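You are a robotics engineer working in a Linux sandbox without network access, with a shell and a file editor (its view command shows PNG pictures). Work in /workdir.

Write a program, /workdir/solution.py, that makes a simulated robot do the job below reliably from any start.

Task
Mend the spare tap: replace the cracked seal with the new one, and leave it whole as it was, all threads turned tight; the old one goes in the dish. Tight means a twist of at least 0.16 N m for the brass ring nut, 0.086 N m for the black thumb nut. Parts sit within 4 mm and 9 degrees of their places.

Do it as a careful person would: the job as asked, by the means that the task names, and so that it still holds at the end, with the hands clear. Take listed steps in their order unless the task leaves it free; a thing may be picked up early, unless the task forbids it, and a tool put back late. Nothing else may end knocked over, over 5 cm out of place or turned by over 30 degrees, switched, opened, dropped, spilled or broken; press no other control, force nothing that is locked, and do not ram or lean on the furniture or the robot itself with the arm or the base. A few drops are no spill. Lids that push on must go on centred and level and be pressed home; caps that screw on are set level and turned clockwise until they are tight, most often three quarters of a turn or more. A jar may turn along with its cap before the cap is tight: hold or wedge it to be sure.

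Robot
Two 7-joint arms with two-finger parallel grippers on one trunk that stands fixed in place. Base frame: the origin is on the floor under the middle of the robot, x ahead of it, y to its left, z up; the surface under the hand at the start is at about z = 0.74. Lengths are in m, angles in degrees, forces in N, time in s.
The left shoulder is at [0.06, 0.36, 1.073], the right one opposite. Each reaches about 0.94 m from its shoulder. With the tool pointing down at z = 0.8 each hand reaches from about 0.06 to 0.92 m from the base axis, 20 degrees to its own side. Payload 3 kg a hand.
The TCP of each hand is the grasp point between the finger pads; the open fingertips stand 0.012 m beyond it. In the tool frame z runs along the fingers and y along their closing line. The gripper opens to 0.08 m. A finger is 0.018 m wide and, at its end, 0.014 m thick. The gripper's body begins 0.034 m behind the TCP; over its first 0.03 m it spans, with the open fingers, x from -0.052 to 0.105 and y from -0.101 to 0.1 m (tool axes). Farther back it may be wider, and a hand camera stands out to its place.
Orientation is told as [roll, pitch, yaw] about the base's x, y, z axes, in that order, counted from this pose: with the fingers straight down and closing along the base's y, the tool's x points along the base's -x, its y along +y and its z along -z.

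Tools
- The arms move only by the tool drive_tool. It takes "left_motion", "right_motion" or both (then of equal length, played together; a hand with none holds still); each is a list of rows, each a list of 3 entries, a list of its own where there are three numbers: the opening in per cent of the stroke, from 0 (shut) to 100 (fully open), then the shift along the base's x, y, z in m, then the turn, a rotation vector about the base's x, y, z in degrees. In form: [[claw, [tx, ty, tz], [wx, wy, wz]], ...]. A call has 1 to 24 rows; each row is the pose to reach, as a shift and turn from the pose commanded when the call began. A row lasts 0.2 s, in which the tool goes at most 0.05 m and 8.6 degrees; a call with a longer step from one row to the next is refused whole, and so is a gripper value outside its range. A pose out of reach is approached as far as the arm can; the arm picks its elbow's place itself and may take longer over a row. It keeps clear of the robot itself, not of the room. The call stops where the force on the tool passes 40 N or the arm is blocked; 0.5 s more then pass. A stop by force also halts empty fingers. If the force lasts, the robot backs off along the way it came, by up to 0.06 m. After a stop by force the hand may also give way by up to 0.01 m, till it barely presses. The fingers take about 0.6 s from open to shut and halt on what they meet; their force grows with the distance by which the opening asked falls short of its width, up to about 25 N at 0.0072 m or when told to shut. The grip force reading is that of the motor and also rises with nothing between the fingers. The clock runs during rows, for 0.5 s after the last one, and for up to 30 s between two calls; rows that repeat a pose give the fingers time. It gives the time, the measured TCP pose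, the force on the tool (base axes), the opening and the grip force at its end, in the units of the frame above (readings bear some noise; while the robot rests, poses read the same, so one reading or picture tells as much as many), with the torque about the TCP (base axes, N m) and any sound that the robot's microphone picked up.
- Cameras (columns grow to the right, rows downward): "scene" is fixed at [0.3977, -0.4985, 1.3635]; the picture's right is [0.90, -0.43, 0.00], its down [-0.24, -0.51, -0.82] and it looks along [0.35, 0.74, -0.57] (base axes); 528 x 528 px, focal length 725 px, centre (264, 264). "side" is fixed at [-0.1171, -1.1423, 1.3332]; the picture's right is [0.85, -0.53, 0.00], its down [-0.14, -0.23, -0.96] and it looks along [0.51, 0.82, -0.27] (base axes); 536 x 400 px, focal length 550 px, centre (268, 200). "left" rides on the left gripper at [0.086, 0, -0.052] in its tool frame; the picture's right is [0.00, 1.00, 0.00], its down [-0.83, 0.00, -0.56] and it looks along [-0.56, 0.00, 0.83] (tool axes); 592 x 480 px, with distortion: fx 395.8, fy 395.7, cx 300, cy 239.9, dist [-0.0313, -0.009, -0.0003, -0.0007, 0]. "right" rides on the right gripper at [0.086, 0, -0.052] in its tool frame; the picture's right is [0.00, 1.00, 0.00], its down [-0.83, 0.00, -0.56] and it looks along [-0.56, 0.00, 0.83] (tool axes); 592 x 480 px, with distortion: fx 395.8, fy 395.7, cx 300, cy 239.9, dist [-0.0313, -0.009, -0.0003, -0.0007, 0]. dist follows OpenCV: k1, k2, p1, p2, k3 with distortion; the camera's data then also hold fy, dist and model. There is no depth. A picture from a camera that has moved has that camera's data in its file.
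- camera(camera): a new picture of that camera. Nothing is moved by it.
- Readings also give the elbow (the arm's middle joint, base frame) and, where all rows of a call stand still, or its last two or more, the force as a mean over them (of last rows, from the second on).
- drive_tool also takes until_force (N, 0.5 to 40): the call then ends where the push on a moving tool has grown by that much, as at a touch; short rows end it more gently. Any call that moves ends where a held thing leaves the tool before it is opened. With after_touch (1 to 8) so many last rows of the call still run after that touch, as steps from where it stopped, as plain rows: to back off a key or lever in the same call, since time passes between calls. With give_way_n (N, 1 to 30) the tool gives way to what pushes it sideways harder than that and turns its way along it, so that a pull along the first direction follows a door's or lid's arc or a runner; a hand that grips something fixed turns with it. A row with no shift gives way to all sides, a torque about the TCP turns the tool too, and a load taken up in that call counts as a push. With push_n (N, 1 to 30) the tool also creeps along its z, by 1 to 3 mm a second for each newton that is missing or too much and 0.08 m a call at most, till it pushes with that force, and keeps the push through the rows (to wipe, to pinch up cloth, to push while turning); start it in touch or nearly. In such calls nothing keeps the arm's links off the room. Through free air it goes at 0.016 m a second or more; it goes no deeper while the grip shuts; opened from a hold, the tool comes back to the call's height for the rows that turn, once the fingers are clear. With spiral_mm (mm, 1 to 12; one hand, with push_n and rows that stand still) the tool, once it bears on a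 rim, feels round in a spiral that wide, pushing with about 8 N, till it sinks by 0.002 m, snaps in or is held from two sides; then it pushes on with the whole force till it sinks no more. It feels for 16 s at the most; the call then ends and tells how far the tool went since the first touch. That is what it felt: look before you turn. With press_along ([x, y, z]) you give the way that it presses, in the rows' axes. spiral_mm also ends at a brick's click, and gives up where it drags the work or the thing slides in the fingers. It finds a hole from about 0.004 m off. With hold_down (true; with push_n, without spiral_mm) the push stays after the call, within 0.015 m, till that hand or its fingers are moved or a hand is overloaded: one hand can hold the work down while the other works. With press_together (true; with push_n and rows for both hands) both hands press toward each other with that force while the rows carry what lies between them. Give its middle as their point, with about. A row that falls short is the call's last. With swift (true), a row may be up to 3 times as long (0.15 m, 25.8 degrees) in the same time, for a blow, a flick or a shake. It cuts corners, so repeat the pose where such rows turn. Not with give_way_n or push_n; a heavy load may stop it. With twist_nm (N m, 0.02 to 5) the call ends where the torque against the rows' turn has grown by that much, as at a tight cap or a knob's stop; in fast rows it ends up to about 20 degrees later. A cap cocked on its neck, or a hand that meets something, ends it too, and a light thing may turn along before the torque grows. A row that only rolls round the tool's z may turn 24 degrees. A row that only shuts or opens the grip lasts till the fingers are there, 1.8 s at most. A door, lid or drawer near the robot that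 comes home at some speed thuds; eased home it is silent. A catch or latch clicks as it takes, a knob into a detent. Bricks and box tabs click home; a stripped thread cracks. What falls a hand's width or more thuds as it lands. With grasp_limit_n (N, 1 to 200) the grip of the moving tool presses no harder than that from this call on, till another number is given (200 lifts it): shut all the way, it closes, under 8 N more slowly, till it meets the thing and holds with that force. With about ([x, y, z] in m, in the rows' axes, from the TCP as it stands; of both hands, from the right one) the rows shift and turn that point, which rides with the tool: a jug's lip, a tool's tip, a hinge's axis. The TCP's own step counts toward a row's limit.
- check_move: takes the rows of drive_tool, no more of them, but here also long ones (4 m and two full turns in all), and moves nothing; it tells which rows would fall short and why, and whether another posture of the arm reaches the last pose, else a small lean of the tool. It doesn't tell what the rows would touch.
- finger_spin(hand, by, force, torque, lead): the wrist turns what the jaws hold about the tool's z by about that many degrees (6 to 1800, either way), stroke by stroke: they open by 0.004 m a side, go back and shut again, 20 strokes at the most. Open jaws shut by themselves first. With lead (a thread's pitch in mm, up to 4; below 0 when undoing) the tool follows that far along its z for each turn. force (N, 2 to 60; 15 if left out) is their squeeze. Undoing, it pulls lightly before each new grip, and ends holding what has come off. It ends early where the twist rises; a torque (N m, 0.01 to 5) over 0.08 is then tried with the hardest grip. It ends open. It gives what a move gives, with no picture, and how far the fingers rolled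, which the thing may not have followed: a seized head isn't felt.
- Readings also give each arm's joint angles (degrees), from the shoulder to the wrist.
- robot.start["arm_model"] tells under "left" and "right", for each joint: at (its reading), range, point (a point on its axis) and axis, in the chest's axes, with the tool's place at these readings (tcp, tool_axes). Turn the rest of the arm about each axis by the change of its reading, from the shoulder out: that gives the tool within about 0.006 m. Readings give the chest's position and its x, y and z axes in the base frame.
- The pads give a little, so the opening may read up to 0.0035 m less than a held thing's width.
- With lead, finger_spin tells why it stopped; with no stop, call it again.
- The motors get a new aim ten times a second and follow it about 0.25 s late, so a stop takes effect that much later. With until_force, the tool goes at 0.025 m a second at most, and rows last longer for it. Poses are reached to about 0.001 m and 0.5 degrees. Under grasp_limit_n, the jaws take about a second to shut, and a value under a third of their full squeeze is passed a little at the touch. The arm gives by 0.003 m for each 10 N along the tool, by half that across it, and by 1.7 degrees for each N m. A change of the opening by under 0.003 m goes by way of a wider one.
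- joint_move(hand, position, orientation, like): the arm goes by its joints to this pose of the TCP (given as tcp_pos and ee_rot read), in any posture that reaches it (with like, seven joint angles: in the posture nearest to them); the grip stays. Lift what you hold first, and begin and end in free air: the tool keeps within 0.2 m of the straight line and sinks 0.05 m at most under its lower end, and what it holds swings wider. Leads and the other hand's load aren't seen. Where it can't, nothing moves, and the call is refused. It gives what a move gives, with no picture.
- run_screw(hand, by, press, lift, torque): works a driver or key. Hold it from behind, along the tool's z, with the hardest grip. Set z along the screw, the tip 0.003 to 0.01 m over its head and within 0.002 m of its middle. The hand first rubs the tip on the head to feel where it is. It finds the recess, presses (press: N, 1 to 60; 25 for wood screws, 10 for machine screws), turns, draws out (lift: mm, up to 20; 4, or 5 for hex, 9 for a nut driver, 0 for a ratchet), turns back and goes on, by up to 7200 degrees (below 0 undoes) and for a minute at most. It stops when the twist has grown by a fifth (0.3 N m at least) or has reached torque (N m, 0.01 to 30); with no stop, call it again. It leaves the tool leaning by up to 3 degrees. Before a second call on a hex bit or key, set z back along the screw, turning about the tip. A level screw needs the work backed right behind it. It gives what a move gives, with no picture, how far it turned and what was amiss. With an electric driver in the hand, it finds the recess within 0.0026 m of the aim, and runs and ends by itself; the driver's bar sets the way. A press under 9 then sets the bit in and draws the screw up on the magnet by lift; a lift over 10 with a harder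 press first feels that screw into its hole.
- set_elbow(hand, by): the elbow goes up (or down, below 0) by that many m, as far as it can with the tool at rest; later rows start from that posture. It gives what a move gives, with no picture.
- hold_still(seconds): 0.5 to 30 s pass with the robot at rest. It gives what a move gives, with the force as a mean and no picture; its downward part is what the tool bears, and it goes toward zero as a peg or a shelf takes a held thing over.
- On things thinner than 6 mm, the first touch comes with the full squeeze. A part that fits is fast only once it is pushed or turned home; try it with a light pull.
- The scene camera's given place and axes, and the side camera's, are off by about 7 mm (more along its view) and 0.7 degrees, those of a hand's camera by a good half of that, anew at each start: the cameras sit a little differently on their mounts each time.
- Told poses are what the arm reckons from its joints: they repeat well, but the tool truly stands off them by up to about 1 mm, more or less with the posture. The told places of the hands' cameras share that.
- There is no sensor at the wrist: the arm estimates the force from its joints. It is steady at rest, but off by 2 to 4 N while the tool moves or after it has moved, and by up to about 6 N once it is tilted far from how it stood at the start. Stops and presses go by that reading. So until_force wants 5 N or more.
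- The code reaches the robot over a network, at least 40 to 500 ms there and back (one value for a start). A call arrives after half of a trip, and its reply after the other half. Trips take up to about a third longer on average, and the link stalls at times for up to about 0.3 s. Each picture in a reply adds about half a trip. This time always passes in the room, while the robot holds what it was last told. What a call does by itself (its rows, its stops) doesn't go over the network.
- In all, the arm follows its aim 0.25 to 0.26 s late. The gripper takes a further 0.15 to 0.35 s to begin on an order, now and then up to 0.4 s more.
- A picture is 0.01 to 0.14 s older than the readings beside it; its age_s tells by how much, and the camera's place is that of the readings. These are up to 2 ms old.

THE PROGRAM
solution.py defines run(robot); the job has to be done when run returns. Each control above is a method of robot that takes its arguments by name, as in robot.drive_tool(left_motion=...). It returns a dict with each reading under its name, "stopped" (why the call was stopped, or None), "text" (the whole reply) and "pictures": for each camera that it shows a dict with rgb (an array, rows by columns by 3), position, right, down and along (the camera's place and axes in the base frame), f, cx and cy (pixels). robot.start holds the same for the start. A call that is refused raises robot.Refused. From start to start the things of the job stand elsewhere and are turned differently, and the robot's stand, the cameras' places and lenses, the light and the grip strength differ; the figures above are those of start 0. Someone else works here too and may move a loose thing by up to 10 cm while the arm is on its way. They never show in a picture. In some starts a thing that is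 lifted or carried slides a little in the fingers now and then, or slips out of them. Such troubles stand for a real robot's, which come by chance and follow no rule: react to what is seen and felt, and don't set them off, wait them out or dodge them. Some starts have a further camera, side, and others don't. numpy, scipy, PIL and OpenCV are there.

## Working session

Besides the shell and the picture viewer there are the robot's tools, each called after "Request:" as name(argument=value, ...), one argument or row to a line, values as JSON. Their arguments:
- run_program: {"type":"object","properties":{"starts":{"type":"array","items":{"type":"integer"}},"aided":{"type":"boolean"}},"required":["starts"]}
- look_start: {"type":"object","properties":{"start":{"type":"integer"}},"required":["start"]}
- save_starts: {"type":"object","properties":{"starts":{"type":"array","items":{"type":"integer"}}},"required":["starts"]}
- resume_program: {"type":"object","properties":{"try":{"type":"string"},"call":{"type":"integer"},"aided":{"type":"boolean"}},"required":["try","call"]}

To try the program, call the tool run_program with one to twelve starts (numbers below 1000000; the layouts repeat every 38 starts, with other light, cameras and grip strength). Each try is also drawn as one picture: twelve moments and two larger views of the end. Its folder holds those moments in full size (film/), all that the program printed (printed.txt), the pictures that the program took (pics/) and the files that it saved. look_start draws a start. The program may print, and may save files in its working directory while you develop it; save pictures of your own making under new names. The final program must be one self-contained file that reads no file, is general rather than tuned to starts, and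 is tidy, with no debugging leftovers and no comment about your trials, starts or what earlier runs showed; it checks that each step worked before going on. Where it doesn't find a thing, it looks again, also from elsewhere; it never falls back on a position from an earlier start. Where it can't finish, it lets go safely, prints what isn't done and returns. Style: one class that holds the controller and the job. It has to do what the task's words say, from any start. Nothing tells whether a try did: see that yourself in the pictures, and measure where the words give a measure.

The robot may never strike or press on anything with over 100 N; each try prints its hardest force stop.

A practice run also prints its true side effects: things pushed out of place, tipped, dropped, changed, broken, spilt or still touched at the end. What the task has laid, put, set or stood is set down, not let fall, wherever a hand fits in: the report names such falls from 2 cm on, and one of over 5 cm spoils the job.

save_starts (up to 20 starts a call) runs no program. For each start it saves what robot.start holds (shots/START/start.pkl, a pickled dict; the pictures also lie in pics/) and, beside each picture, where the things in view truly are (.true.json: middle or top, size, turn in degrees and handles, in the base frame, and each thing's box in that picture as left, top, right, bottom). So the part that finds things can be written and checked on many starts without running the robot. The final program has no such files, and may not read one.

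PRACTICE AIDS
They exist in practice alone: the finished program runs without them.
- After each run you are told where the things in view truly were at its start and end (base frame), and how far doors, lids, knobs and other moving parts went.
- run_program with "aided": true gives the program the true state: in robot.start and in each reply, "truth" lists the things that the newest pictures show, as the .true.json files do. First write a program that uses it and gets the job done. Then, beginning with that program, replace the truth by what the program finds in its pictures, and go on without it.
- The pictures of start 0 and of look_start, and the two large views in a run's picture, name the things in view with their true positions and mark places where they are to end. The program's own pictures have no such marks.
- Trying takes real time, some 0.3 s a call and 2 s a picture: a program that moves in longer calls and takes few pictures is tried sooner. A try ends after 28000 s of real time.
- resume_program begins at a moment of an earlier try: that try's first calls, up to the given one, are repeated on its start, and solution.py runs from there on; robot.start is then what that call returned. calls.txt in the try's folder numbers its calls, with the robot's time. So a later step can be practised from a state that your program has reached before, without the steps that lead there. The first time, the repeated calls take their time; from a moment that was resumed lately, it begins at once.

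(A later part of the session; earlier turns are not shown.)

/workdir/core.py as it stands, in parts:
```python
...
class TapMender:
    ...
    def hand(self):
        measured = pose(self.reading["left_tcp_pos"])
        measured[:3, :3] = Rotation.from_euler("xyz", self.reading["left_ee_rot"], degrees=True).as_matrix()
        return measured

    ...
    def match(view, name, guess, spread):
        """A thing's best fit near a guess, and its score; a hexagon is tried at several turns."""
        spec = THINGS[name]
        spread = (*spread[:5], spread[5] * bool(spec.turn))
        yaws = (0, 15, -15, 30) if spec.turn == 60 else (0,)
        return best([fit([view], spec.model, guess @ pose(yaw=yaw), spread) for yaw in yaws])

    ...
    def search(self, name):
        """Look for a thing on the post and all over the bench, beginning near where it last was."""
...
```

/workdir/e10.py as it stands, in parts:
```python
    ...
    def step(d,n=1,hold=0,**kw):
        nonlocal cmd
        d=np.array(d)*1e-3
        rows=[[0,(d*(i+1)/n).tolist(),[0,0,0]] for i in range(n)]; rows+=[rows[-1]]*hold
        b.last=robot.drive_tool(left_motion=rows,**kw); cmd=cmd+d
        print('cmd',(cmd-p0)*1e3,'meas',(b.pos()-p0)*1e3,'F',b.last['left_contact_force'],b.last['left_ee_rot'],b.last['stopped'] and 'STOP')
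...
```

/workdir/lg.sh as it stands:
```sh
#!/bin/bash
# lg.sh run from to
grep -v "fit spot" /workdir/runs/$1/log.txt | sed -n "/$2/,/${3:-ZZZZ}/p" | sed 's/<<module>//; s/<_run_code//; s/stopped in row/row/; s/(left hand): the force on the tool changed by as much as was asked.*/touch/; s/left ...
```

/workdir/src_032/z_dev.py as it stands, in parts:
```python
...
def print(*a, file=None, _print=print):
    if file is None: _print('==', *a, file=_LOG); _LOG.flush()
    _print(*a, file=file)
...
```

Request:
run_program(
  starts=[100,101,102,103,104,105,106,107,108,109,110,111],
  aided=true,
)

```text
start 100: the program ran to its end; ended at 704 s after 167 calls; force stops 0; side effects: none; picture: runs/034_start100/film.png
truly, at the start (base frame, m): new seal middle [0.744, -0.083, 0.744], turned -39.0 degrees; swivel spout middle [0.759, 0.063, 0.814], turned -125.0 degrees; chrome handle middle [0.761, 0.115, 0.858], turned -90.0 degrees; brass ring nut middle [0.795, 0.115, 0.832], turned -90.0 degrees; chrome dome middle [0.795, 0.115, 0.845], turned -90.0 degrees; black thumb nut middle [0.795, 0.115, 0.871], turned -90.0 degrees; cracked seal middle [0.795, 0.115, 0.775], turned -90.0 degrees; dish inside top [0.644, 0.169, 0.744], turned 62.0 degrees; short siphon middle [0.76, -0.17, 0.827], turned -90.0 degrees; air valve middle [0.64, -0.19, 0.756], turned -90.0 degrees; dish middle [0.644, 0.169, 0.751], turned 62.0 degrees; wooden valve holder middle [0.64, -0.19, 0.748], turned -90.0 degrees; pump chamber middle [0.725, -0.27, 0.764], turned -90.0 degrees; wooden siphon holder middle [0.76, -0.17, 0.77], turned -90.0 degrees; neck gasket middle [0.635, -0.285, 0.747], turned -90.0 degrees; small pump flask middle [0.76, -0.423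, 0.817], turned -90.0 degrees
truly, at the end (base frame, m): new seal middle [0.744, -0.083, 0.744], turned -39.0 degrees; swivel spout middle [0.615, -0.048, 0.774], turned -99.0 degrees; chrome handle middle [0.761, 0.415, 0.746], turned -90.0 degrees; brass ring nut middle [0.804, 0.265, 0.746], turned -30.0 degrees; chrome dome middle [0.624, 0.394, 0.746], turned -90.0 degrees; black thumb nut middle [0.595, 0.074, 0.747], turned 4.0 degrees; cracked seal middle [0.644, 0.171, 0.748], turned 114.0 degrees; dish inside top [0.644, 0.169, 0.744], turned 62.0 degrees; dish middle [0.644, 0.169, 0.751], turned 62.0 degrees; flask spout middle [0.616, -0.405, 0.751], turned -170.0 degrees; neck gasket middle [0.635, -0.285, 0.747], turned -90.0 degrees; small pump flask middle [0.76, -0.423, 0.817], turned -90.0 degrees
truly, parts that move: door lever turns from 0 (shut) to 40 (open) degrees: -0 at the start, -0 to -0 on the way, -0 at the end
find the tap
plan where to lay the parts
take off the thumb nut
take off the handle
take off the dome
take off the ring nut
take off the spout
clear round the tap
take off the old seal
put the old seal in the dish
  >> dropping the old seal
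  the old seal slipped out of the fingers
  there is no room to take hold of the old seal
  there is no room to take hold of the old seal
  there is no room to take hold of the old seal
  there is no room to take hold of the old seal
  there is no room to take hold of the old seal
Not done: put the old seal in the dish; fit the new seal; fit the spout; fit the ring nut; fit the dome; fit the handle; fit the thumb nut; see that the old seal is still in the dish
real 1018s cpu 53s sim 704s calls 167

start 101: the program ran to its end; ended at 1116 s after 324 calls; force stops 0; side effects: mt dome on the floor; picture: runs/034_start101/film.png
truly, at the start (base frame, m): new seal middle [0.759, -0.05, 0.744], turned 39.0 degrees; swivel spout middle [0.759, 0.063, 0.814], turned -125.0 degrees; chrome handle middle [0.761, 0.115, 0.858], turned -90.0 degrees; brass ring nut middle [0.795, 0.115, 0.832], turned -90.0 degrees; chrome dome middle [0.795, 0.115, 0.845], turned -90.0 degrees; black thumb nut middle [0.795, 0.115, 0.871], turned -90.0 degrees; cracked seal middle [0.795, 0.115, 0.775], turned -90.0 degrees; dish inside top [0.686, 0.26, 0.744], turned 19.0 degrees; short siphon middle [0.76, -0.17, 0.827], turned -90.0 degrees; dish middle [0.686, 0.26, 0.751], turned 19.0 degrees; air valve middle [0.64, -0.19, 0.756], turned -90.0 degrees; wooden valve holder middle [0.64, -0.19, 0.748], turned -90.0 degrees
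truly, at the end (base frame, m): new seal middle [0.759, -0.05, 0.744], turned 39.0 degrees; swivel spout middle [0.593, 0.064, 0.774], turned -101.0 degrees; chrome handle middle [0.647, 0.168, 0.746], turned -140.0 degrees; brass ring nut middle [0.595, -0.075, 0.746], turned -50.0 degrees; chrome dome middle [0.106, 0.286, 0.006], turned 173.0 degrees; black thumb nut middle [0.795, 0.275, 0.747], turned -35.0 degrees; cracked seal middle [0.795, 0.115, 0.775], turned -91.0 degrees; dish inside top [0.686, 0.26, 0.744], turned 19.0 degrees; dish middle [0.686, 0.26, 0.751], turned 19.0 degrees; flask spout middle [0.616, -0.405, 0.751], turned -170.0 degrees; neck gasket middle [0.635, -0.285, 0.747], turned -90.0 degrees; small pump flask middle [0.76, -0.423, 0.817], turned -90.0 degrees
truly, parts that move: door lever turns from 0 (shut) to 40 (open) degrees: -0 at the start, -0 to -0 on the way, -0 at the end
find the tap
plan where to lay the parts
take off the thumb nut
take off the handle
  >> dropping the handle
  the handle slipped out of the fingers
take off the dome
  >> dropping the dome
  the dome slipped out of the fingers
take off the ring nut
take off the spout
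  >> dropping the spout
  the spout slipped out of the fingers
clear round the tap
  the dome slipped out of the fingers
  the dome is nowhere to be seen
  the dome is nowhere to be seen
  the dome is nowhere to be seen
  the dome is nowhere to be seen
  the dome is nowhere to be seen
Not done: clear round the tap; take off the old seal; put the old seal in the dish; fit the new seal; fit the spout; fit the ring nut; fit the dome; fit the handle; fit the thumb nut; see that the old seal is still in the dish
  the hand did not get there: out of reach
  the hand did not get there: out of reach
  the hand did not get there: out of reach
real 1521s cpu 137s sim 1116s calls 324

start 102: the program ran to its end; ended at 580 s after 194 calls; force stops 0; side effects: mt thumb on the floor; picture: runs/034_start102/film.png
truly, at the start (base frame, m): new seal middle [0.648, 0.015, 0.744], turned 110.0 degrees; swivel spout middle [0.759, 0.063, 0.814], turned -125.0 degrees; chrome handle middle [0.761, 0.115, 0.858], turned -90.0 degrees; brass ring nut middle [0.795, 0.115, 0.832], turned -90.0 degrees; chrome dome middle [0.795, 0.115, 0.845], turned -90.0 degrees; black thumb nut middle [0.795, 0.115, 0.871], turned -90.0 degrees; cracked seal middle [0.795, 0.115, 0.775], turned -90.0 degrees; dish inside top [0.666, 0.153, 0.744], turned 171.0 degrees; short siphon middle [0.76, -0.17, 0.827], turned -90.0 degrees; air valve middle [0.64, -0.19, 0.756], turned -90.0 degrees; wooden valve holder middle [0.64, -0.19, 0.748], turned -90.0 degrees; neck gasket middle [0.635, -0.285, 0.747], turned -90.0 degrees; pump chamber middle [0.725, -0.27, 0.764], turned -90.0 degrees; wooden siphon holder middle [0.76, -0.17, 0.77], turned -90.0 degrees; flask spout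 middle [0.616, -0.405, 0.751], turned -170.0 degrees; small pump flask middle [0.76, -0.424, 0.817], turned -90.0 degrees
truly, at the end (base frame, m): new seal middle [0.648, 0.015, 0.744], turned 110.0 degrees; swivel spout middle [0.759, 0.063, 0.814], turned -125.0 degrees; chrome handle middle [0.761, 0.115, 0.857], turned -90.0 degrees; brass ring nut middle [0.795, 0.115, 0.832], turned -90.0 degrees; chrome dome middle [0.795, 0.115, 0.845], turned -90.0 degrees; black thumb nut middle [0.982, 0.141, 0.007], turned 3.0 degrees; cracked seal middle [0.795, 0.115, 0.775], turned -90.0 degrees; dish inside top [0.666, 0.153, 0.744], turned 171.0 degrees; dish middle [0.666, 0.153, 0.751], turned 171.0 degrees; flask spout middle [0.616, -0.405, 0.751], turned -170.0 degrees; neck gasket middle [0.635, -0.285, 0.747], turned -90.0 degrees; small pump flask middle [0.76, -0.424, 0.817], turned -90.0 degrees
truly, parts that move: door lever turns from 0 (shut) to 40 (open) degrees: -0 at the start, -0 to -0 on the way, -0 at the end
find the tap
plan where to lay the parts
take off the thumb nut
  >> dropping the thumb nut
  the thumb nut slipped out of the fingers
  the thumb nut is nowhere to be seen
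  the thumb nut is nowhere to be seen
  the thumb nut is nowhere to be seen
  the thumb nut is nowhere to be seen
  the thumb nut is nowhere to be seen
Not done: take off the thumb nut; take off the handle; take off the dome; take off the ring nut; take off the spout; clear round the tap; take off the old seal; put the old seal in the dish; fit the new seal; fit the spout; fit the ring nut; fit the dome; fit the handle; fit the thumb nut; see that the old seal is still in the dish
real 867s cpu 76s sim 580s calls 194

start 103: the program ran to its end; ended at 1550 s after 461 calls; force stops 0; side effects: none; picture: runs/034_start103/film.png
truly, at the start (base frame, m): new seal middle [0.668, 0.038, 0.744], turned 91.0 degrees; swivel spout middle [0.759, 0.063, 0.814], turned -125.0 degrees; chrome handle middle [0.761, 0.115, 0.858], turned -90.0 degrees; brass ring nut middle [0.795, 0.115, 0.832], turned -90.0 degrees; chrome dome middle [0.795, 0.115, 0.845], turned -90.0 degrees; black thumb nut middle [0.795, 0.115, 0.871], turned -90.0 degrees; cracked seal middle [0.795, 0.115, 0.775], turned -90.0 degrees; dish inside top [0.745, 0.268, 0.744], turned -90.0 degrees; short siphon middle [0.76, -0.17, 0.827], turned -90.0 degrees; air valve middle [0.64, -0.19, 0.756], turned -90.0 degrees; wooden valve holder middle [0.64, -0.19, 0.748], turned -90.0 degrees; door lever middle [0.489, 0.772, 1.021], turned to -0.0 degrees (shut 0.0, open 40.0); neck gasket middle [0.635, -0.285, 0.747], turned -90.0 degrees; pump chamber middle [0.725, -0.27, 0.764], turned -90.0 degrees; wooden siphon holder middle [0.76, -0.17, 0.77], turned -90.0 degrees; dish middle [0.745, 0.268, 0.751], turned -90.0 degrees
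truly, at the end (base frame, m): new seal middle [0.795, 0.115, 0.776], turned 91.0 degrees; swivel spout middle [0.76, 0.062, 0.813], turned -124.0 degrees; chrome handle middle [0.761, 0.115, 0.855], turned -90.0 degrees; brass ring nut middle [0.795, 0.115, 0.832], turned 30.0 degrees; chrome dome middle [0.795, 0.115, 0.845], turned -92.0 degrees; black thumb nut middle [0.734, -0.014, 0.747], turned -157.0 degrees; cracked seal middle [0.743, 0.265, 0.748], turned -62.0 degrees; dish inside top [0.744, 0.266, 0.744], turned -90.0 degrees; dish middle [0.744, 0.266, 0.751], turned -90.0 degrees; flask spout middle [0.616, -0.405, 0.751], turned -170.0 degrees; neck gasket middle [0.635, -0.285, 0.747], turned -90.0 degrees; small pump flask middle [0.76, -0.424, 0.817], turned -90.0 degrees
truly, parts that move: door lever turns from 0 (shut) to 40 (open) degrees: -0 at the start, -0 to -0 on the way, -0 at the end
find the tap
plan where to lay the parts
take off the thumb nut
  >> dropping the thumb nut
  the thumb nut slipped out of the fingers
take off the handle
take off the dome
take off the ring nut
take off the spout
clear round the tap
take off the old seal
put the old seal in the dish
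  >> dropping the old seal
  the old seal slipped out of the fingers
fit the new seal
fit the spout
  >> dropping the spout
  the spout slipped out of the fingers
fit the ring nut
fit the dome
  >> dropping the dome
  the dome slipped out of the fingers
fit the handle
fit the thumb nut
  there is no room to take hold of the thumb nut
  the thumb nut is nowhere to be seen
  the thumb nut is nowhere to be seen
  the thumb nut is nowhere to be seen
  the thumb nut is nowhere to be seen
  the thumb nut is nowhere to be seen
Not done: fit the thumb nut; see that the old seal is still in the dish
real 1961s cpu 111s sim 1550s calls 461

start 104: the program ran to its end; ended at 1375 s after 341 calls; force stops 0; side effects: none; picture: runs/034_start104/film.png
truly, at the start (base frame, m): new seal middle [0.699, 0.073, 0.744], turned 106.0 degrees; swivel spout middle [0.759, 0.063, 0.814], turned -125.0 degrees; chrome handle middle [0.761, 0.115, 0.858], turned -90.0 degrees; brass ring nut middle [0.795, 0.115, 0.832], turned -90.0 degrees; chrome dome middle [0.795, 0.115, 0.845], turned -90.0 degrees; black thumb nut middle [0.795, 0.115, 0.871], turned -90.0 degrees; cracked seal middle [0.795, 0.115, 0.775], turned -90.0 degrees; dish inside top [0.666, 0.21, 0.744], turned -127.0 degrees; short siphon middle [0.76, -0.17, 0.827], turned -90.0 degrees; air valve middle [0.64, -0.19, 0.756], turned -90.0 degrees; wooden valve holder middle [0.64, -0.19, 0.748], turned -90.0 degrees; pump chamber middle [0.725, -0.27, 0.764], turned -90.0 degrees; wooden siphon holder middle [0.76, -0.17, 0.77], turned -90.0 degrees; neck gasket middle [0.635, -0.285, 0.747], turned -90.0 degrees; small pump flask middle [0.76, -0.423, 0.817], turned -90.0 degrees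; dish middle [0.666, 0.21, 0.751], turned -127.0 degrees
truly, at the end (base frame, m): new seal middle [0.795, 0.115, 0.776], turned 105.0 degrees; swivel spout middle [0.76, 0.062, 0.813], turned -124.0 degrees; chrome handle middle [0.761, 0.115, 0.858], turned -91.0 degrees; brass ring nut middle [0.795, 0.115, 0.832], turned -153.0 degrees; chrome dome middle [0.795, 0.115, 0.845], turned -101.0 degrees; black thumb nut middle [0.795, 0.115, 0.871], turned -27.0 degrees; cracked seal middle [0.667, 0.207, 0.748], turned -118.0 degrees; dish inside top [0.666, 0.21, 0.744], turned -127.0 degrees; dish middle [0.666, 0.21, 0.751], turned -127.0 degrees; flask spout middle [0.616, -0.405, 0.751], turned -170.0 degrees; neck gasket middle [0.635, -0.285, 0.747], turned -90.0 degrees; small pump flask middle [0.76, -0.423, 0.817], turned -90.0 degrees
truly, parts that move: door lever turns from 0 (shut) to 40 (open) degrees: -0 at the start, -0 to -0 on the way, -0 at the end
find the tap
plan where to lay the parts
take off the thumb nut
take off the handle
take off the dome
take off the ring nut
  >> dropping the ring nut
  the ring nut slipped out of the fingers
take off the spout
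clear round the tap
take off the old seal
put the old seal in the dish
fit the new seal
fit the spout
fit the ring nut
fit the dome
  >> dropping the dome
  the dome slipped out of the fingers
fit the handle
fit the thumb nut
see that the old seal is still in the dish
The tap is mended.
real 1786s cpu 67s sim 1375s calls 341

start 105: the program ran to its end; ended at 1388 s after 347 calls; force stops 0; side effects: none; picture: runs/034_start105/film.png
truly, at the start (base frame, m): new seal middle [0.674, 0.149, 0.744], turned 85.0 degrees; swivel spout middle [0.759, 0.063, 0.814], turned -125.0 degrees; chrome handle middle [0.761, 0.115, 0.858], turned -90.0 degrees; brass ring nut middle [0.795, 0.115, 0.832], turned -90.0 degrees; chrome dome middle [0.795, 0.115, 0.845], turned -90.0 degrees; black thumb nut middle [0.795, 0.115, 0.871], turned -90.0 degrees; cracked seal middle [0.795, 0.115, 0.775], turned -90.0 degrees; dish inside top [0.737, 0.279, 0.744], turned -81.0 degrees; short siphon middle [0.76, -0.17, 0.827], turned -90.0 degrees; air valve middle [0.64, -0.19, 0.756], turned -90.0 degrees; wooden valve holder middle [0.64, -0.19, 0.748], turned -90.0 degrees; neck gasket middle [0.635, -0.285, 0.747], turned -90.0 degrees; pump chamber middle [0.725, -0.27, 0.764], turned -90.0 degrees; wooden siphon holder middle [0.76, -0.17, 0.77], turned -90.0 degrees; flask spout middle [0.616, -0.405, 0.751], turned -170.0 degrees; small pump flask middle [0.76, -0.423, 0.817], turned -90.0 degrees
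truly, at the end (base frame, m): new seal middle [0.795, 0.115, 0.776], turned 88.0 degrees; swivel spout middle [0.757, 0.064, 0.813], turned -127.0 degrees; chrome handle middle [0.761, 0.115, 0.858], turned -90.0 degrees; brass ring nut middle [0.795, 0.115, 0.832], turned -153.0 degrees; chrome dome middle [0.795, 0.115, 0.845], turned -95.0 degrees; black thumb nut middle [0.795, 0.115, 0.871], turned -12.0 degrees; cracked seal middle [0.739, 0.28, 0.748], turned 98.0 degrees; dish inside top [0.737, 0.279, 0.744], turned -81.0 degrees; dish middle [0.737, 0.279, 0.751], turned -81.0 degrees; flask spout middle [0.616, -0.405, 0.751], turned -170.0 degrees; neck gasket middle [0.635, -0.285, 0.747], turned -90.0 degrees; small pump flask middle [0.76, -0.423, 0.817], turned -90.0 degrees
truly, parts that move: door lever turns from 0 (shut) to 40 (open) degrees: -0 at the start, -0 to -0 on the way, -0 at the end
find the tap
plan where to lay the parts
take off the thumb nut
take off the handle
take off the dome
take off the ring nut
take off the spout
clear round the tap
take off the old seal
put the old seal in the dish
fit the new seal
  >> dropping the new seal
  the new seal slipped out of the fingers
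fit the spout
fit the ring nut
fit the dome
fit the handle
fit the thumb nut
see that the old seal is still in the dish
The tap is mended.
real 1796s cpu 70s sim 1388s calls 347

start 106: the program ran to its end; ended at 719 s after 176 calls; force stops 0; side effects: mt worn was dropped, not set down; picture: runs/034_start106/film.png
truly, at the start (base frame, m): new seal middle [0.623, 0.156, 0.744], turned 33.0 degrees; swivel spout middle [0.759, 0.113, 0.814], turned -125.0 degrees; chrome handle middle [0.761, 0.165, 0.858], turned -90.0 degrees; brass ring nut middle [0.795, 0.165, 0.832], turned -90.0 degrees; chrome dome middle [0.795, 0.165, 0.845], turned -90.0 degrees; black thumb nut middle [0.795, 0.165, 0.871], turned -90.0 degrees; cracked seal middle [0.795, 0.165, 0.775], turned -90.0 degrees; dish inside top [0.682, 0.302, 0.744], turned -84.0 degrees; short siphon middle [0.76, -0.12, 0.827], turned -90.0 degrees; air valve middle [0.64, -0.14, 0.756], turned -90.0 degrees; wooden valve holder middle [0.64, -0.14, 0.748], turned -90.0 degrees; wooden siphon holder middle [0.76, -0.12, 0.77], turned -90.0 degrees; pump chamber middle [0.725, -0.22, 0.764], turned -90.0 degrees; neck gasket middle [0.635, -0.235, 0.747], turned -90.0 degrees; flask leaflet middle [0.957, -0.195, 0.883], turned -90.0 degrees; small pump flask middle [0.76, -0.373, 0.817], turned -90.0 degrees
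truly, at the end (base frame, m): new seal middle [0.623, 0.156, 0.744], turned 33.0 degrees; swivel spout middle [0.677, 0.033, 0.774], turned -159.0 degrees; chrome handle middle [0.673, 0.207, 0.746], turned -110.0 degrees; brass ring nut middle [0.595, 0.065, 0.746], turned -10.0 degrees; chrome dome middle [0.784, 0.325, 0.746], turned -90.0 degrees; black thumb nut middle [0.595, 0.355, 0.747], turned 38.0 degrees; cracked seal middle [0.68, 0.305, 0.748], turned 94.0 degrees; dish inside top [0.682, 0.302, 0.744], turned -84.0 degrees; dish middle [0.682, 0.302, 0.751], turned -84.0 degrees; flask spout middle [0.616, -0.355, 0.751], turned -170.0 degrees; red plunger middle [0.645, -0.56, 0.752], turned -90.0 degrees; small pump flask middle [0.76, -0.373, 0.817], turned -90.0 degrees; pump bellows middle [0.71, -0.48, 0.76], turned -90.0 degrees
truly, parts that move: door lever turns from 0 (shut) to 40 (open) degrees: -0 at the start, -0 to -0 on the way, -0 at the end
find the tap
plan where to lay the parts
take off the thumb nut
  >> dropping the thumb nut
  the thumb nut slipped out of the fingers
take off the handle
take off the dome
take off the ring nut
take off the spout
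clear round the tap
take off the old seal
put the old seal in the dish
  >> dropping the old seal
  the old seal slipped out of the fingers
  there is no room to take hold of the old seal
  there is no room to take hold of the old seal
  there is no room to take hold of the old seal
  there is no room to take hold of the old seal
  there is no room to take hold of the old seal
Not done: put the old seal in the dish; fit the new seal; fit the spout; fit the ring nut; fit the dome; fit the handle; fit the thumb nut; see that the old seal is still in the dish
real 1030s cpu 54s sim 719s calls 176

start 107: the program ran to its end; ended at 1353 s after 391 calls; force stops 0; side effects: none; picture: runs/034_start107/film.png
truly, at the start (base frame, m): new seal middle [0.676, 0.159, 0.744], turned -115.0 degrees; swivel spout middle [0.759, 0.063, 0.814], turned -125.0 degrees; chrome handle middle [0.761, 0.115, 0.858], turned -90.0 degrees; brass ring nut middle [0.795, 0.115, 0.832], turned -90.0 degrees; chrome dome middle [0.795, 0.115, 0.845], turned -90.0 degrees; black thumb nut middle [0.795, 0.115, 0.871], turned -90.0 degrees; cracked seal middle [0.795, 0.115, 0.775], turned -90.0 degrees; dish inside top [0.65, 0.008, 0.744], turned -74.0 degrees; short siphon middle [0.76, -0.17, 0.827], turned -90.0 degrees; air valve middle [0.64, -0.19, 0.756], turned -90.0 degrees; wooden valve holder middle [0.64, -0.19, 0.748], turned -90.0 degrees; neck gasket middle [0.635, -0.285, 0.747], turned -90.0 degrees; pump chamber middle [0.725, -0.27, 0.764], turned -90.0 degrees; wooden siphon holder middle [0.76, -0.17, 0.77], turned -90.0 degrees; tap leaflet middle [0.943, 0.281, 0.883], turned -86.0 degrees; small pump flask middle [0.76, -0.423, 0.817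], turned -90.0 degrees
truly, at the end (base frame, m): new seal middle [0.795, 0.115, 0.776], turned -156.0 degrees; swivel spout middle [0.758, 0.063, 0.813], turned -125.0 degrees; chrome handle middle [0.761, 0.115, 0.855], turned -90.0 degrees; brass ring nut middle [0.795, 0.115, 0.832], turned -152.0 degrees; chrome dome middle [0.795, 0.115, 0.845], turned -136.0 degrees; black thumb nut middle [0.75, -0.086, 0.747], turned -6.0 degrees; cracked seal middle [0.652, 0.01, 0.748], turned 102.0 degrees; dish inside top [0.65, 0.008, 0.744], turned -74.0 degrees; flask spout middle [0.616, -0.405, 0.751], turned -170.0 degrees; neck gasket middle [0.635, -0.285, 0.747], turned -90.0 degrees; small pump flask middle [0.76, -0.423, 0.817], turned -90.0 degrees
truly, parts that move: door lever turns from 0 (shut) to 40 (open) degrees: -0 at the start, -0 to -0 on the way, -0 at the end
find the tap
plan where to lay the parts
take off the thumb nut
  >> dropping the thumb nut
  the thumb nut slipped out of the fingers
take off the handle
take off the dome
take off the ring nut
  >> dropping the ring nut
  the ring nut slipped out of the fingers
take off the spout
clear round the tap
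take off the old seal
put the old seal in the dish
  the fingers shut at 0 mm, not on the old seal
fit the new seal
fit the spout
  >> dropping the spout
  the spout slipped out of the fingers
fit the ring nut
fit the dome
  >> dropping the dome
  the dome slipped out of the fingers
fit the handle
fit the thumb nut
  >> dropping the thumb nut
  the thumb nut slipped out of the fingers
  there is no room to take hold of the thumb nut
  there is no room to take hold of the thumb nut
  there is no room to take hold of the thumb nut
  there is no room to take hold of the thumb nut
  there is no room to take hold of the thumb nut
Not done: fit the thumb nut; see that the old seal is still in the dish
real 1733s cpu 82s sim 1353s calls 391

start 108: the program ran to its end; ended at 703 s after 162 calls; force stops 0; side effects: none; picture: runs/034_start108/film.png
truly, at the start (base frame, m): new seal middle [0.63, 0.007, 0.744], turned 24.0 degrees; swivel spout middle [0.759, 0.063, 0.814], turned -125.0 degrees; chrome handle middle [0.761, 0.115, 0.858], turned -90.0 degrees; brass ring nut middle [0.795, 0.115, 0.832], turned -90.0 degrees; chrome dome middle [0.795, 0.115, 0.845], turned -90.0 degrees; black thumb nut middle [0.795, 0.115, 0.871], turned -90.0 degrees; cracked seal middle [0.795, 0.115, 0.775], turned -90.0 degrees; dish inside top [0.7, 0.277, 0.744], turned -58.0 degrees; short siphon middle [0.76, -0.17, 0.827], turned -90.0 degrees; air valve middle [0.64, -0.19, 0.756], turned -90.0 degrees; wooden siphon holder middle [0.76, -0.17, 0.77], turned -90.0 degrees; wooden valve holder middle [0.64, -0.19, 0.748], turned -90.0 degrees; pump chamber middle [0.725, -0.27, 0.764], turned -90.0 degrees; neck gasket middle [0.635, -0.285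, 0.747], turned -90.0 degrees; flask leaflet middle [0.957, -0.245, 0.883], turned -90.0 degrees; small pump flask middle [0.76, -0.423, 0.817], turned -90.0 degrees
truly, at the end (base frame, m): new seal middle [0.63, 0.007, 0.744], turned 24.0 degrees; swivel spout middle [0.655, 0.404, 0.774], turned -160.0 degrees; chrome handle middle [0.611, 0.47, 0.746], turned 170.0 degrees; brass ring nut middle [0.675, 0.105, 0.746], turned -50.0 degrees; chrome dome middle [0.595, 0.285, 0.746], turned -90.0 degrees; black thumb nut middle [0.775, 0.325, 0.747], turned -16.0 degrees; cracked seal middle [0.795, 0.115, 0.775], turned -89.0 degrees; dish inside top [0.7, 0.277, 0.744], turned -58.0 degrees; dish middle [0.7, 0.277, 0.751], turned -58.0 degrees; flask spout middle [0.616, -0.405, 0.751], turned -170.0 degrees; neck gasket middle [0.635, -0.285, 0.747], turned -90.0 degrees; small pump flask middle [0.76, -0.423, 0.817], turned -90.0 degrees
truly, parts that move: door lever turns from 0 (shut) to 40 (open) degrees: -0 at the start, -0 to -0 on the way, -0 at the end
find the tap
plan where to lay the parts
take off the thumb nut
take off the handle
take off the dome
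take off the ring nut
take off the spout
clear round the tap
take off the old seal
  >> dropping the old seal
  the old seal does not come off
  the fingers shut at 38 mm, not on the old seal
  the fingers shut at 38 mm, not on the old seal
  the fingers shut at 38 mm, not on the old seal
  the fingers shut at 38 mm, not on the old seal
  the fingers shut at 38 mm, not on the old seal
Not done: take off the old seal; put the old seal in the dish; fit the new seal; fit the spout; fit the ring nut; fit the dome; fit the handle; fit the thumb nut; see that the old seal is still in the dish
real 959s cpu 46s sim 703s calls 162

start 109: the program ran to its end; ended at 788 s after 214 calls; force stops 0; side effects: none; picture: runs/034_start109/film.png
truly, at the start (base frame, m): new seal middle [0.661, 0.064, 0.744], turned -135.0 degrees; swivel spout middle [0.759, 0.063, 0.814], turned -125.0 degrees; chrome handle middle [0.761, 0.115, 0.858], turned -90.0 degrees; brass ring nut middle [0.795, 0.115, 0.832], turned -90.0 degrees; chrome dome middle [0.795, 0.115, 0.845], turned -90.0 degrees; black thumb nut middle [0.795, 0.115, 0.871], turned -90.0 degrees; cracked seal middle [0.795, 0.115, 0.775], turned -90.0 degrees; dish inside top [0.682, 0.193, 0.744], turned -115.0 degrees; short siphon middle [0.76, -0.17, 0.827], turned -90.0 degrees; air valve middle [0.64, -0.19, 0.756], turned -90.0 degrees; wooden valve holder middle [0.64, -0.19, 0.748], turned -90.0 degrees; neck gasket middle [0.635, -0.285, 0.747], turned -90.0 degrees; pump chamber middle [0.725, -0.27, 0.764], turned -90.0 degrees; wooden siphon holder middle [0.76, -0.17, 0.77], turned -90.0 degrees; door lever middle [0.489, 0.772, 1.021], turned to -0.0 degrees (shut 0.0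, open 40.0); flask spout middle [0.616, -0.405, 0.751], turned -170.0 degrees
truly, at the end (base frame, m): new seal middle [0.795, 0.115, 0.775], turned -138.0 degrees; swivel spout middle [0.744, -0.04, 0.774], turned -119.0 degrees; chrome handle middle [0.607, 0.004, 0.746], turned -150.0 degrees; brass ring nut middle [0.595, 0.115, 0.746], turned -30.0 degrees; chrome dome middle [0.594, 0.255, 0.746], turned -90.0 degrees; black thumb nut middle [0.795, 0.275, 0.747], turned -35.0 degrees; cracked seal middle [0.679, 0.193, 0.748], turned -113.0 degrees; dish inside top [0.682, 0.194, 0.744], turned -115.0 degrees; dish middle [0.682, 0.194, 0.751], turned -115.0 degrees; flask spout middle [0.616, -0.405, 0.751], turned -170.0 degrees; neck gasket middle [0.635, -0.285, 0.747], turned -90.0 degrees; small pump flask middle [0.76, -0.423, 0.817], turned -90.0 degrees
truly, parts that move: door lever turns from 0 (shut) to 40 (open) degrees: -0 at the start, -0 to -0 on the way, -0 at the end
find the tap
plan where to lay the parts
take off the thumb nut
take off the handle
  >> dropping the handle
  the handle slipped out of the fingers
take off the dome
take off the ring nut
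take off the spout
clear round the tap
take off the old seal
put the old seal in the dish
fit the new seal
  >> dropping the new seal
  the new seal slipped out of the fingers
fit the spout
  there is no room to take hold of the spout
  there is no room to take hold of the spout
  there is no room to take hold of the spout
  there is no room to take hold of the spout
  there is no room to take hold of the spout
  there is no room to take hold of the spout
Not done: fit the spout; fit the ring nut; fit the dome; fit the handle; fit the thumb nut; see that the old seal is still in the dish
real 1130s cpu 82s sim 788s calls 214

start 110: the program ran to its end; ended at 1424 s after 367 calls; force stops 0; side effects: none; picture: runs/034_start110/film.png
truly, at the start (base frame, m): new seal middle [0.734, -0.046, 0.744], turned -87.0 degrees; swivel spout middle [0.759, 0.063, 0.814], turned -125.0 degrees; chrome handle middle [0.761, 0.115, 0.858], turned -90.0 degrees; brass ring nut middle [0.795, 0.115, 0.832], turned -90.0 degrees; chrome dome middle [0.795, 0.115, 0.845], turned -90.0 degrees; black thumb nut middle [0.795, 0.115, 0.871], turned -90.0 degrees; cracked seal middle [0.795, 0.115, 0.775], turned -90.0 degrees; dish inside top [0.796, 0.272, 0.744], turned -88.0 degrees; short siphon middle [0.76, -0.17, 0.827], turned -90.0 degrees; air valve middle [0.64, -0.19, 0.756], turned -90.0 degrees; wooden valve holder middle [0.64, -0.19, 0.748], turned -90.0 degrees; wooden siphon holder middle [0.76, -0.17, 0.77], turned -90.0 degrees; pump chamber middle [0.725, -0.27, 0.764], turned -90.0 degrees; neck gasket middle [0.635, -0.285, 0.747], turned -90.0 degrees; small pump flask middle [0.76, -0.423, 0.817], turned -90.0 degrees; flask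 leaflet middle [0.957, -0.245, 0.883], turned -90.0 degrees
truly, at the end (base frame, m): new seal middle [0.795, 0.115, 0.776], turned -72.0 degrees; swivel spout middle [0.759, 0.063, 0.813], turned -125.0 degrees; chrome handle middle [0.761, 0.115, 0.858], turned -90.0 degrees; brass ring nut middle [0.795, 0.115, 0.832], turned 29.0 degrees; chrome dome middle [0.795, 0.115, 0.845], turned -101.0 degrees; black thumb nut middle [0.795, 0.115, 0.871], turned -13.0 degrees; cracked seal middle [0.794, 0.27, 0.748], turned -103.0 degrees; dish inside top [0.796, 0.272, 0.744], turned -88.0 degrees; flask spout middle [0.616, -0.405, 0.751], turned -170.0 degrees; dish middle [0.796, 0.272, 0.751], turned -88.0 degrees; neck gasket middle [0.635, -0.285, 0.747], turned -90.0 degrees; small pump flask middle [0.76, -0.423, 0.817], turned -90.0 degrees
truly, parts that move: door lever turns from 0 (shut) to 40 (open) degrees: -0 at the start, -0 to -0 on the way, -0 at the end
find the tap
plan where to lay the parts
take off the thumb nut
take off the handle
take off the dome
take off the ring nut
take off the spout
clear round the tap
take off the old seal
put the old seal in the dish
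fit the new seal
  >> dropping the new seal
  the new seal slipped out of the fingers
fit the spout
  the spout slipped out of the fingers
  >> dropping the spout
  the spout slipped out of the fingers
fit the ring nut
fit the dome
  the dome slipped out of the fingers
fit the handle
fit the thumb nut
see that the old seal is still in the dish
The tap is mended.
real 1908s cpu 89s sim 1424s calls 367

start 111: the program ran to its end; ended at 993 s after 226 calls; force stops 0; side effects: none; picture: runs/034_start111/film.png
truly, at the start (base frame, m): new seal middle [0.647, -0.065, 0.744], turned -63.0 degrees; swivel spout middle [0.759, 0.063, 0.814], turned -125.0 degrees; chrome handle middle [0.761, 0.115, 0.858], turned -90.0 degrees; brass ring nut middle [0.795, 0.115, 0.832], turned -90.0 degrees; chrome dome middle [0.795, 0.115, 0.845], turned -90.0 degrees; black thumb nut middle [0.795, 0.115, 0.871], turned -90.0 degrees; cracked seal middle [0.795, 0.115, 0.775], turned -90.0 degrees; dish inside top [0.715, 0.303, 0.744], turned -113.0 degrees; short siphon middle [0.76, -0.17, 0.827], turned -90.0 degrees; air valve middle [0.64, -0.19, 0.756], turned -90.0 degrees; wooden valve holder middle [0.64, -0.19, 0.748], turned -90.0 degrees; neck gasket middle [0.635, -0.285, 0.747], turned -90.0 degrees; pump chamber middle [0.725, -0.27, 0.764], turned -90.0 degrees; wooden siphon holder middle [0.76, -0.17, 0.77], turned -90.0 degrees; small pump flask middle [0.76, -0.423, 0.817], turned -90.0 degrees; flask spout middle [0.616, -0.405, 0.751], turned -170.0 degrees
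truly, at the end (base frame, m): new seal middle [0.647, -0.065, 0.744], turned -63.0 degrees; swivel spout middle [0.743, 0.312, 0.766], turned -151.0 degrees; chrome handle middle [0.617, 0.383, 0.746], turned -108.0 degrees; brass ring nut middle [0.606, 0.285, 0.746], turned -30.0 degrees; chrome dome middle [0.645, 0.055, 0.746], turned -110.0 degrees; black thumb nut middle [0.743, 0.012, 0.747], turned 72.0 degrees; cracked seal middle [0.795, 0.115, 0.775], turned -90.0 degrees; dish inside top [0.712, 0.296, 0.744], turned -113.0 degrees; dish middle [0.712, 0.296, 0.751], turned -113.0 degrees; flask spout middle [0.616, -0.405, 0.751], turned -170.0 degrees; neck gasket middle [0.635, -0.285, 0.747], turned -90.0 degrees; small pump flask middle [0.76, -0.423, 0.817], turned -90.0 degrees
truly, parts that move: door lever turns from 0 (shut) to 40 (open) degrees: -0 at the start, -0 to -0 on the way, -0 at the end
find the tap
plan where to lay the parts
take off the thumb nut
  >> dropping the thumb nut
  the thumb nut slipped out of the fingers
  the thumb nut is nowhere to be seen
take off the handle
  >> dropping the handle
  the handle slipped out of the fingers
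take off the dome
take off the ring nut
  >> dropping the ring nut
  the ring nut slipped out of the fingers
take off the spout
  >> dropping the spout
  the spout slipped out of the fingers
  the spout is nowhere to be seen
  the spout is nowhere to be seen
  the spout is nowhere to be seen
  the spout is nowhere to be seen
  the spout is nowhere to be seen
Not done: take off the spout; clear round the tap; take off the old seal; put the old seal in the dish; fit the new seal; fit the spout; fit the ring nut; fit the dome; fit the handle; fit the thumb nut; see that the old seal is still in the dish
real 1397s cpu 227s sim 993s calls 226
```

```bash
cd /workdir && cat > drops.py <<'E'
import sys,re,glob
KEY={'new seal':'new seal','old seal':'cracked seal','spout':'swivel spout','ring nut':'brass ring nut','dome':'chrome dome','handle':'chrome handle','thumb nut':'black thumb nut'}
for f in sorted(sum([glob.glob(f'/workdir/runs/{p}*/log.txt') for p in sys.argv[1:]], [])):
    L=open(f).read().split('\n'); step=''; tap=re.search(r'^tap \[(\S+) (\S+)',open(f).read(),re.M); tx,ty=(float(tap[1]),float(tap[2])) if tap else (795,115)
    for i,l in enumerate(L):
        if l.startswith('== ') and not l.startswith('==   '): step=l[3:]
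        m=re.match(r'>> DROP (.*) at row (\d+) of (\d+)',l); real=re.match(r'==   the (.*) slipped',l) and not any('>> DROP' in x for x in L[i-14:i])
        if m or real:
            name=m[1] if m else re.match(r'==   the (.*) slipped',l)[1]; calls=0; T=None; P=None; n=None
            j0=i if m else max(k for k in range(i) if L[k].startswith('#'))
            for x in L[j0:]:
                if x.startswith('#'):
                    calls+=1; n=n or x.split()[0]
                    if P is None: P=re.search(r'p\[(\S+) (\S+) (\S+)\]',x)
                    if calls>5: break
                t=re.match(r'\s+T '+KEY[name]+r' \[(\S+) (\S+) (\S+)\] y(\S+) t(\S+) foot (\S+)',x)
                if t: T=t
            print(f.split('/')[3][9:],n,'REAL' if real else '', step[:16],'|',name,P and f'hand({float(P[1])-tx:.0f},{float(P[2])-ty:.0f},{float(P[3])-740:.0f})','->',T and f'({float(T[1])-tx:.0f},{float(T[2])-ty:.0f}) tilt {T[5]} foot {float(T[6])*1e3-740:.0f}')
E
python3 drops.py 034
```

```text
100 #124  put the old seal | old seal hand(-112,122,113) -> (-152,57) tilt 180 foot 4
101 #53  take off the han | handle hand(-121,24,170) -> (-149,51) tilt 0 foot 0
101 #67  take off the dom | dome hand(-172,-163,170) -> (-93,-86) tilt 0 foot 0
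101 #110  take off the spo | spout hand(-31,-46,102) -> (-38,-54) tilt 2 foot 36
101 #152 REAL clear round the  | dome hand(-200,290,90) -> (-690,169) tilt 180 foot -740
102 #40  take off the thu | thumb nut hand(-200,-20,90) -> (188,27) tilt 0 foot -740
103 #40  take off the thu | thumb nut hand(-120,137,170) -> (-169,20) tilt 180 foot 0
103 #139  put the old seal | old seal hand(-51,172,113) -> (-47,161) tilt 0 foot 4
103 #206  fit the spout | spout hand(-168,262,62) -> (-171,255) tilt 0 foot 0
103 #273  fit the dome | dome hand(0,0,169) -> (-1,1) tilt 0 foot 100
104 #85  take off the rin | ring nut hand(-181,320,121) -> (-186,333) tilt 0 foot 0
104 #241  fit the dome | dome hand(-200,150,139) -> (-199,151) tilt 0 foot 0
105 #159  fit the new seal | new seal hand(-36,17,172) -> (-79,52) tilt 0 foot 0
106 #40  take off the thu | thumb nut hand(-10,159,129) -> (-127,249) tilt 0 foot 0
106 #140  put the old seal | old seal hand(-109,117,93) -> (-114,140) tilt 0 foot 4
107 #40  take off the thu | thumb nut hand(-111,11,169) -> (-75,227) tilt 180 foot 0
107 #86  take off the rin | ring nut hand(-4,55,174) -> (0,-1) tilt 0 foot 95
107 #216  fit the spout | spout hand(-132,302,188) -> (-138,299) tilt 0 foot 0
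107 #284  fit the dome | dome hand(-144,122,169) -> (-197,167) tilt 0 foot 0
107 #352  fit the thumb nu | thumb nut hand(0,-1,165) -> (-45,-202) tilt 0 foot 0
108 #108  take off the old | old seal hand(-2,4,62) -> (-1,-0) tilt 0 foot 31
109 #53  take off the han | handle hand(-150,-200,90) -> (-157,-165) tilt 0 foot 0
109 #155  fit the new seal | new seal hand(-50,189,90) -> (-49,208) tilt 0 foot 0
110 #153  fit the new seal | new seal hand(-143,76,46) -> (-140,71) tilt 0 foot 0
110 #186 REAL fit the spout | spout hand(-139,-77,187) -> (-173,-96) tilt 0 foot 0
110 #202  fit the spout | spout hand(-145,-78,188) -> (-165,-102) tilt 0 foot 0
110 #268 REAL fit the dome | dome hand(-111,-1,45) -> (-109,-2) tilt 0 foot 0
111 #40  take off the thu | thumb nut hand(-120,-38,169) -> (-53,-102) tilt 180 foot 0
111 #87  take off the han | handle hand(-140,260,90) -> (-176,268) tilt 0 foot 0
111 #117  take off the rin | ring nut hand(-190,170,89) -> (-190,170) tilt 0 foot 0
111 #131  take off the spo | spout hand(-53,284,188) -> (-53,198) tilt 119 foot -16
```

```bash
cd /workdir && W=150 ./lg.sh 034_start109 "fit the spout" "no room" | grep -v "fit pointing" | head -20; W=150 ./lg.sh 034_start103 "clear round" "take off the old" | grep -v "^ fit"; W=150 ./lg.sh 034_start103 "fit the thumb" "nowhere" | head -30;  W=200 ./lg.sh 034_start101 "Not done" "" | head -12
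```

```text
== fit the spout
== there is no room to take hold of the spout
== Not done: fit the spout; fit the ring nut; fit the dome; fit the handle; fit the thumb nut; see that the old seal is still in the dish
#211 782s drive_tool n1 p[733.2 -19.6 911.1] r[0.2 -0.1 -29.4] F[1 -0 -1] Tz-0.14 w79.9 
#212 784s drive_tool n3 until=20 p[733.5 -19.3 940.3] r[0.2 -0.1 -29.4] F[2 -1 -1] Tz0.19 w79.9 
#213 784s drive_tool n1 p[733.5 -19.3 940.1] r[0.2 -0.1 -29.4] F[2 -1 -1] Tz0.17 w79.9 
#214 788s drive_tool n15 p[500.2 300 1059.6] r[-0.4 0.1 0] F[0 -0 -1] Tz-0.05 w79.9 
tap [795.8 114.6 740.3] y-0.1 t0 mount [0.2 -0.9 9.6]
== real 1130s cpu 82s sim 788s calls 214
== clear round the tap
#104 616s drive_tool n18 p[628.1 132.3 829.7] r[0.2 0 0] F[-0 0 1] Tz0.05 w49.6 
#105 LOOK look<pick<gather
#106 618s drive_tool n3 p[628.1 132.6 774.6] r[0.2 0 -0.1] F[2 0 -0] Tz0.00 w35.5 
#107 620s drive_tool n5 p[628 133 754.6] r[0.2 0 -0.1] F[1 0 1] Tz0.01 w35.5 
#108 622s drive_tool n1 grasp=200 p[628.1 133 754.8] r[0.2 0 -0.1] F[1 0 1] Tz0.01 w20 
 T thumb nut [627 133 747] y-97 t180 f0.74
#109 623s drive_tool n2 p[628.8 132.9 784.7] r[0.2 0 -0.1] F[1 -0 1] Tz-0.06 w20 
 T thumb nut [627 133 777] y-97 t180 f0.77
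#110 629s drive_tool n16 p[735 -16 829.7] r[0.1 0.1 -60.1] F[0 -1 -1] Tz0.05 w20 
 T thumb nut [734 -14 822] y-157 t180 f0.815
#111 LOOK look<set_down<park
 T thumb nut [735 -14 822] y-157 t180 f0.815
#112 631s drive_tool n3 p[734.7 -14.9 778.9] r[0.3 -0.2 -60.1] F[0 -1 1] Tz0.08 w20 
 T thumb nut [734 -13 771] y-157 t180 f0.764
#113 634s drive_tool n7 p[734.6 -15.8 754.9] r[0.3 -0.3 -60.1] F[3 -2 2] Tz0.15 w20 
 T thumb nut [734 -14 747] y-157 t180 f0.74
#114 635s drive_tool n1 p[734.8 -15.9 753.4] r[0.3 -0.2 -60.1] F[2 -2 1] Tz0.06 w35.9 
#115 636s drive_tool n3 p[734.6 -15.5 829] r[0.3 -0.3 -60.1] F[2 -1 1] Tz-0.01 w35.9 
#116 LOOK look<park<gather
== take off the old seal
== fit the thumb nut
== there is no room to take hold of the thumb nut
#313 1235s drive_tool n1 p[795 114.7 920.2] r[0 0.6 2.7] F[1 -0 1] Tz0.02 w55.1 
#314 1236s drive_tool<back_off n2 until=20 p[795.1 114.7 939.9] r[0 0.5 2.7] F[1 -0 -1] Tz-0.12 w55.1 
#315 1239s drive_tool n9 p[624.9 13.7 1000.1] r[0.2 0 0] F[-0 -1 0] Tz0.01 w55.1 
#316 LOOK look<search<fetch
#317 1244s drive_tool n15 p[705.8 43.4 990] r[0.4 0.3 -89.8] F[1 0 -1] Tz-0.01 w55.1 
#318 LOOK look<search<fetch
#319 1249s drive_tool n15 p[705.8 113.7 990.3] r[-0.1 0.4 179.9] F[1 -1 -1] Tz0.06 w55.1 
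#320 LOOK look<search<fetch
#321 1256s drive_tool n24 p[605 204.3 1030.2] r[0 -0.1 0.1] F[1 -1 -1] Tz0.00 w55.1 
#322 1257s drive_tool n2 p[604.9 204.1 1030.1] r[0 -0.1 0] F[1 -1 -1] Tz-0.06 w55.1 
#323 LOOK look<search<fetch
#324 1262s drive_tool n15 p[705.8 334.8 990.4] r[-0.1 -0.1 -89.7] F[1 -3 -1] Tz0.02 w55.1 
#325 LOOK look<search<fetch
#326 1267s drive_tool n15 p[745.5 374 990.1] r[-0.1 0 0] F[0 0 0] Tz0.02 w55.1 
#327 LOOK look<search<fetch
#328 1271s drive_tool n7 p[625.3 393.5 999.7] r[0.1 0 -0.1] F[2 -1 0] Tz0.11 w55.1 
#329 LOOK look<search<fetch
#330 1276s drive_tool n16 p[717.7 -5.9 909.8] r[0.1 0.1 -29.1] F[0 -1 -1] Tz-0.04 w55.1 
#331 LOOK look<inspect<search
 fit match THUMB [736.4 -15.9 740.2] y0 t0 q0.19 d[1.4 -0.1 -0]
 fit match THUMB [736.3 -15.8 740.2] y-0 t0.5 q0.20 d[1.2 0.1 0]
 fit match THUMB [735.3 -12 739.9] y-0.5 t10.2 q0.25 d[0.3 3.8 -0.3]
 fit match THUMB [735.4 -12.1 740] y-0.5 t10.8 q0.27 d[0.1 -0 0.1]
 fit match THUMB [753.1 -16.4 740.2] y0 t0 q0.26 d[0.6 0.2 -0]
 fit match THUMB [753 -16.5 740.3] y-0 t0.4 q0.26 d[0.5 0.1 -0.1]
 fit match THUMB [753.7 -16.1 740.1] y0 t3.3 q0.27 d[1.1 0.5 -0.2]
 fit match THUMB [753.8 -16 740.1] y0 t3.7 q0.27 d[0.1 0 -0]
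#332 1279s drive_tool n4 p[715.7 13.8 910] r[0.1 0 -27.6] F[0 -2 -1] Tz-0.12 w55.1 
== Not done: clear round the tap; take off the old seal; put the old seal in the dish; fit the new seal; fit the spout; fit the ring nut; fit the dome; fit the handle; fit the thumb nut; see that the 
#303 1089s drive_tool n1 p[813.8 121.5 910.7] r[0 -0.2 -17.6] F[0 -1 1] Tz-0.09 w72.2 
#304 1091s drive_tool n3 until=20 p[813.9 121.4 940.2] r[-0.1 -0.3 -17.6] F[-1 -2 -0] Tz-0.27 w72.2 
#305 1092s drive_tool n1 p[813.9 121.4 940.1] r[0 -0.2 -17.6] F[-1 -2 -0] Tz-0.29 w79.9 
#306 1094s drive_tool n15 p[812.4 121.5 1030.1] r[0 -0.2 -17.6] F[-2 -2 0] Tz-0.22 w79.9 
== the hand did not get there: out of reach
#307 1095s drive_tool n1 p[812.1 121.7 1029.5] r[0 -0.1 -17.6] F[-2 -2 -1] Tz-0.18 w79.9 
#308 1096s drive_tool<back_off n1 until=20 p[812.1 121.7 1029.5] r[0 -0.1 -17.6] F[-2 -1 -1] Tz-0.22 w79.9 
#309 1097s drive_tool n1 p[812.1 121.7 1029.6] r[0 -0.1 -17.6] F[-1 -1 -1] Tz-0.23 w79.9 
#310 1098s drive_tool n1 until=20 p[812.1 121.7 1029.5] r[0 -0.1 -17.6] F[-1 -2 -0] Tz-0.22 w79.9 
#311 1099s drive_tool n1 p[812.1 121.7 1029.5] r[0 -0.1 -17.6] F[-0 -1 -1] Tz-0.24 w79.9 
#312 1100s drive_tool n12 p[809.8 122 1038.1] r[0 -0.1 -17.6] F[0 -1 -0] Tz-0.23 w79.9 
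```

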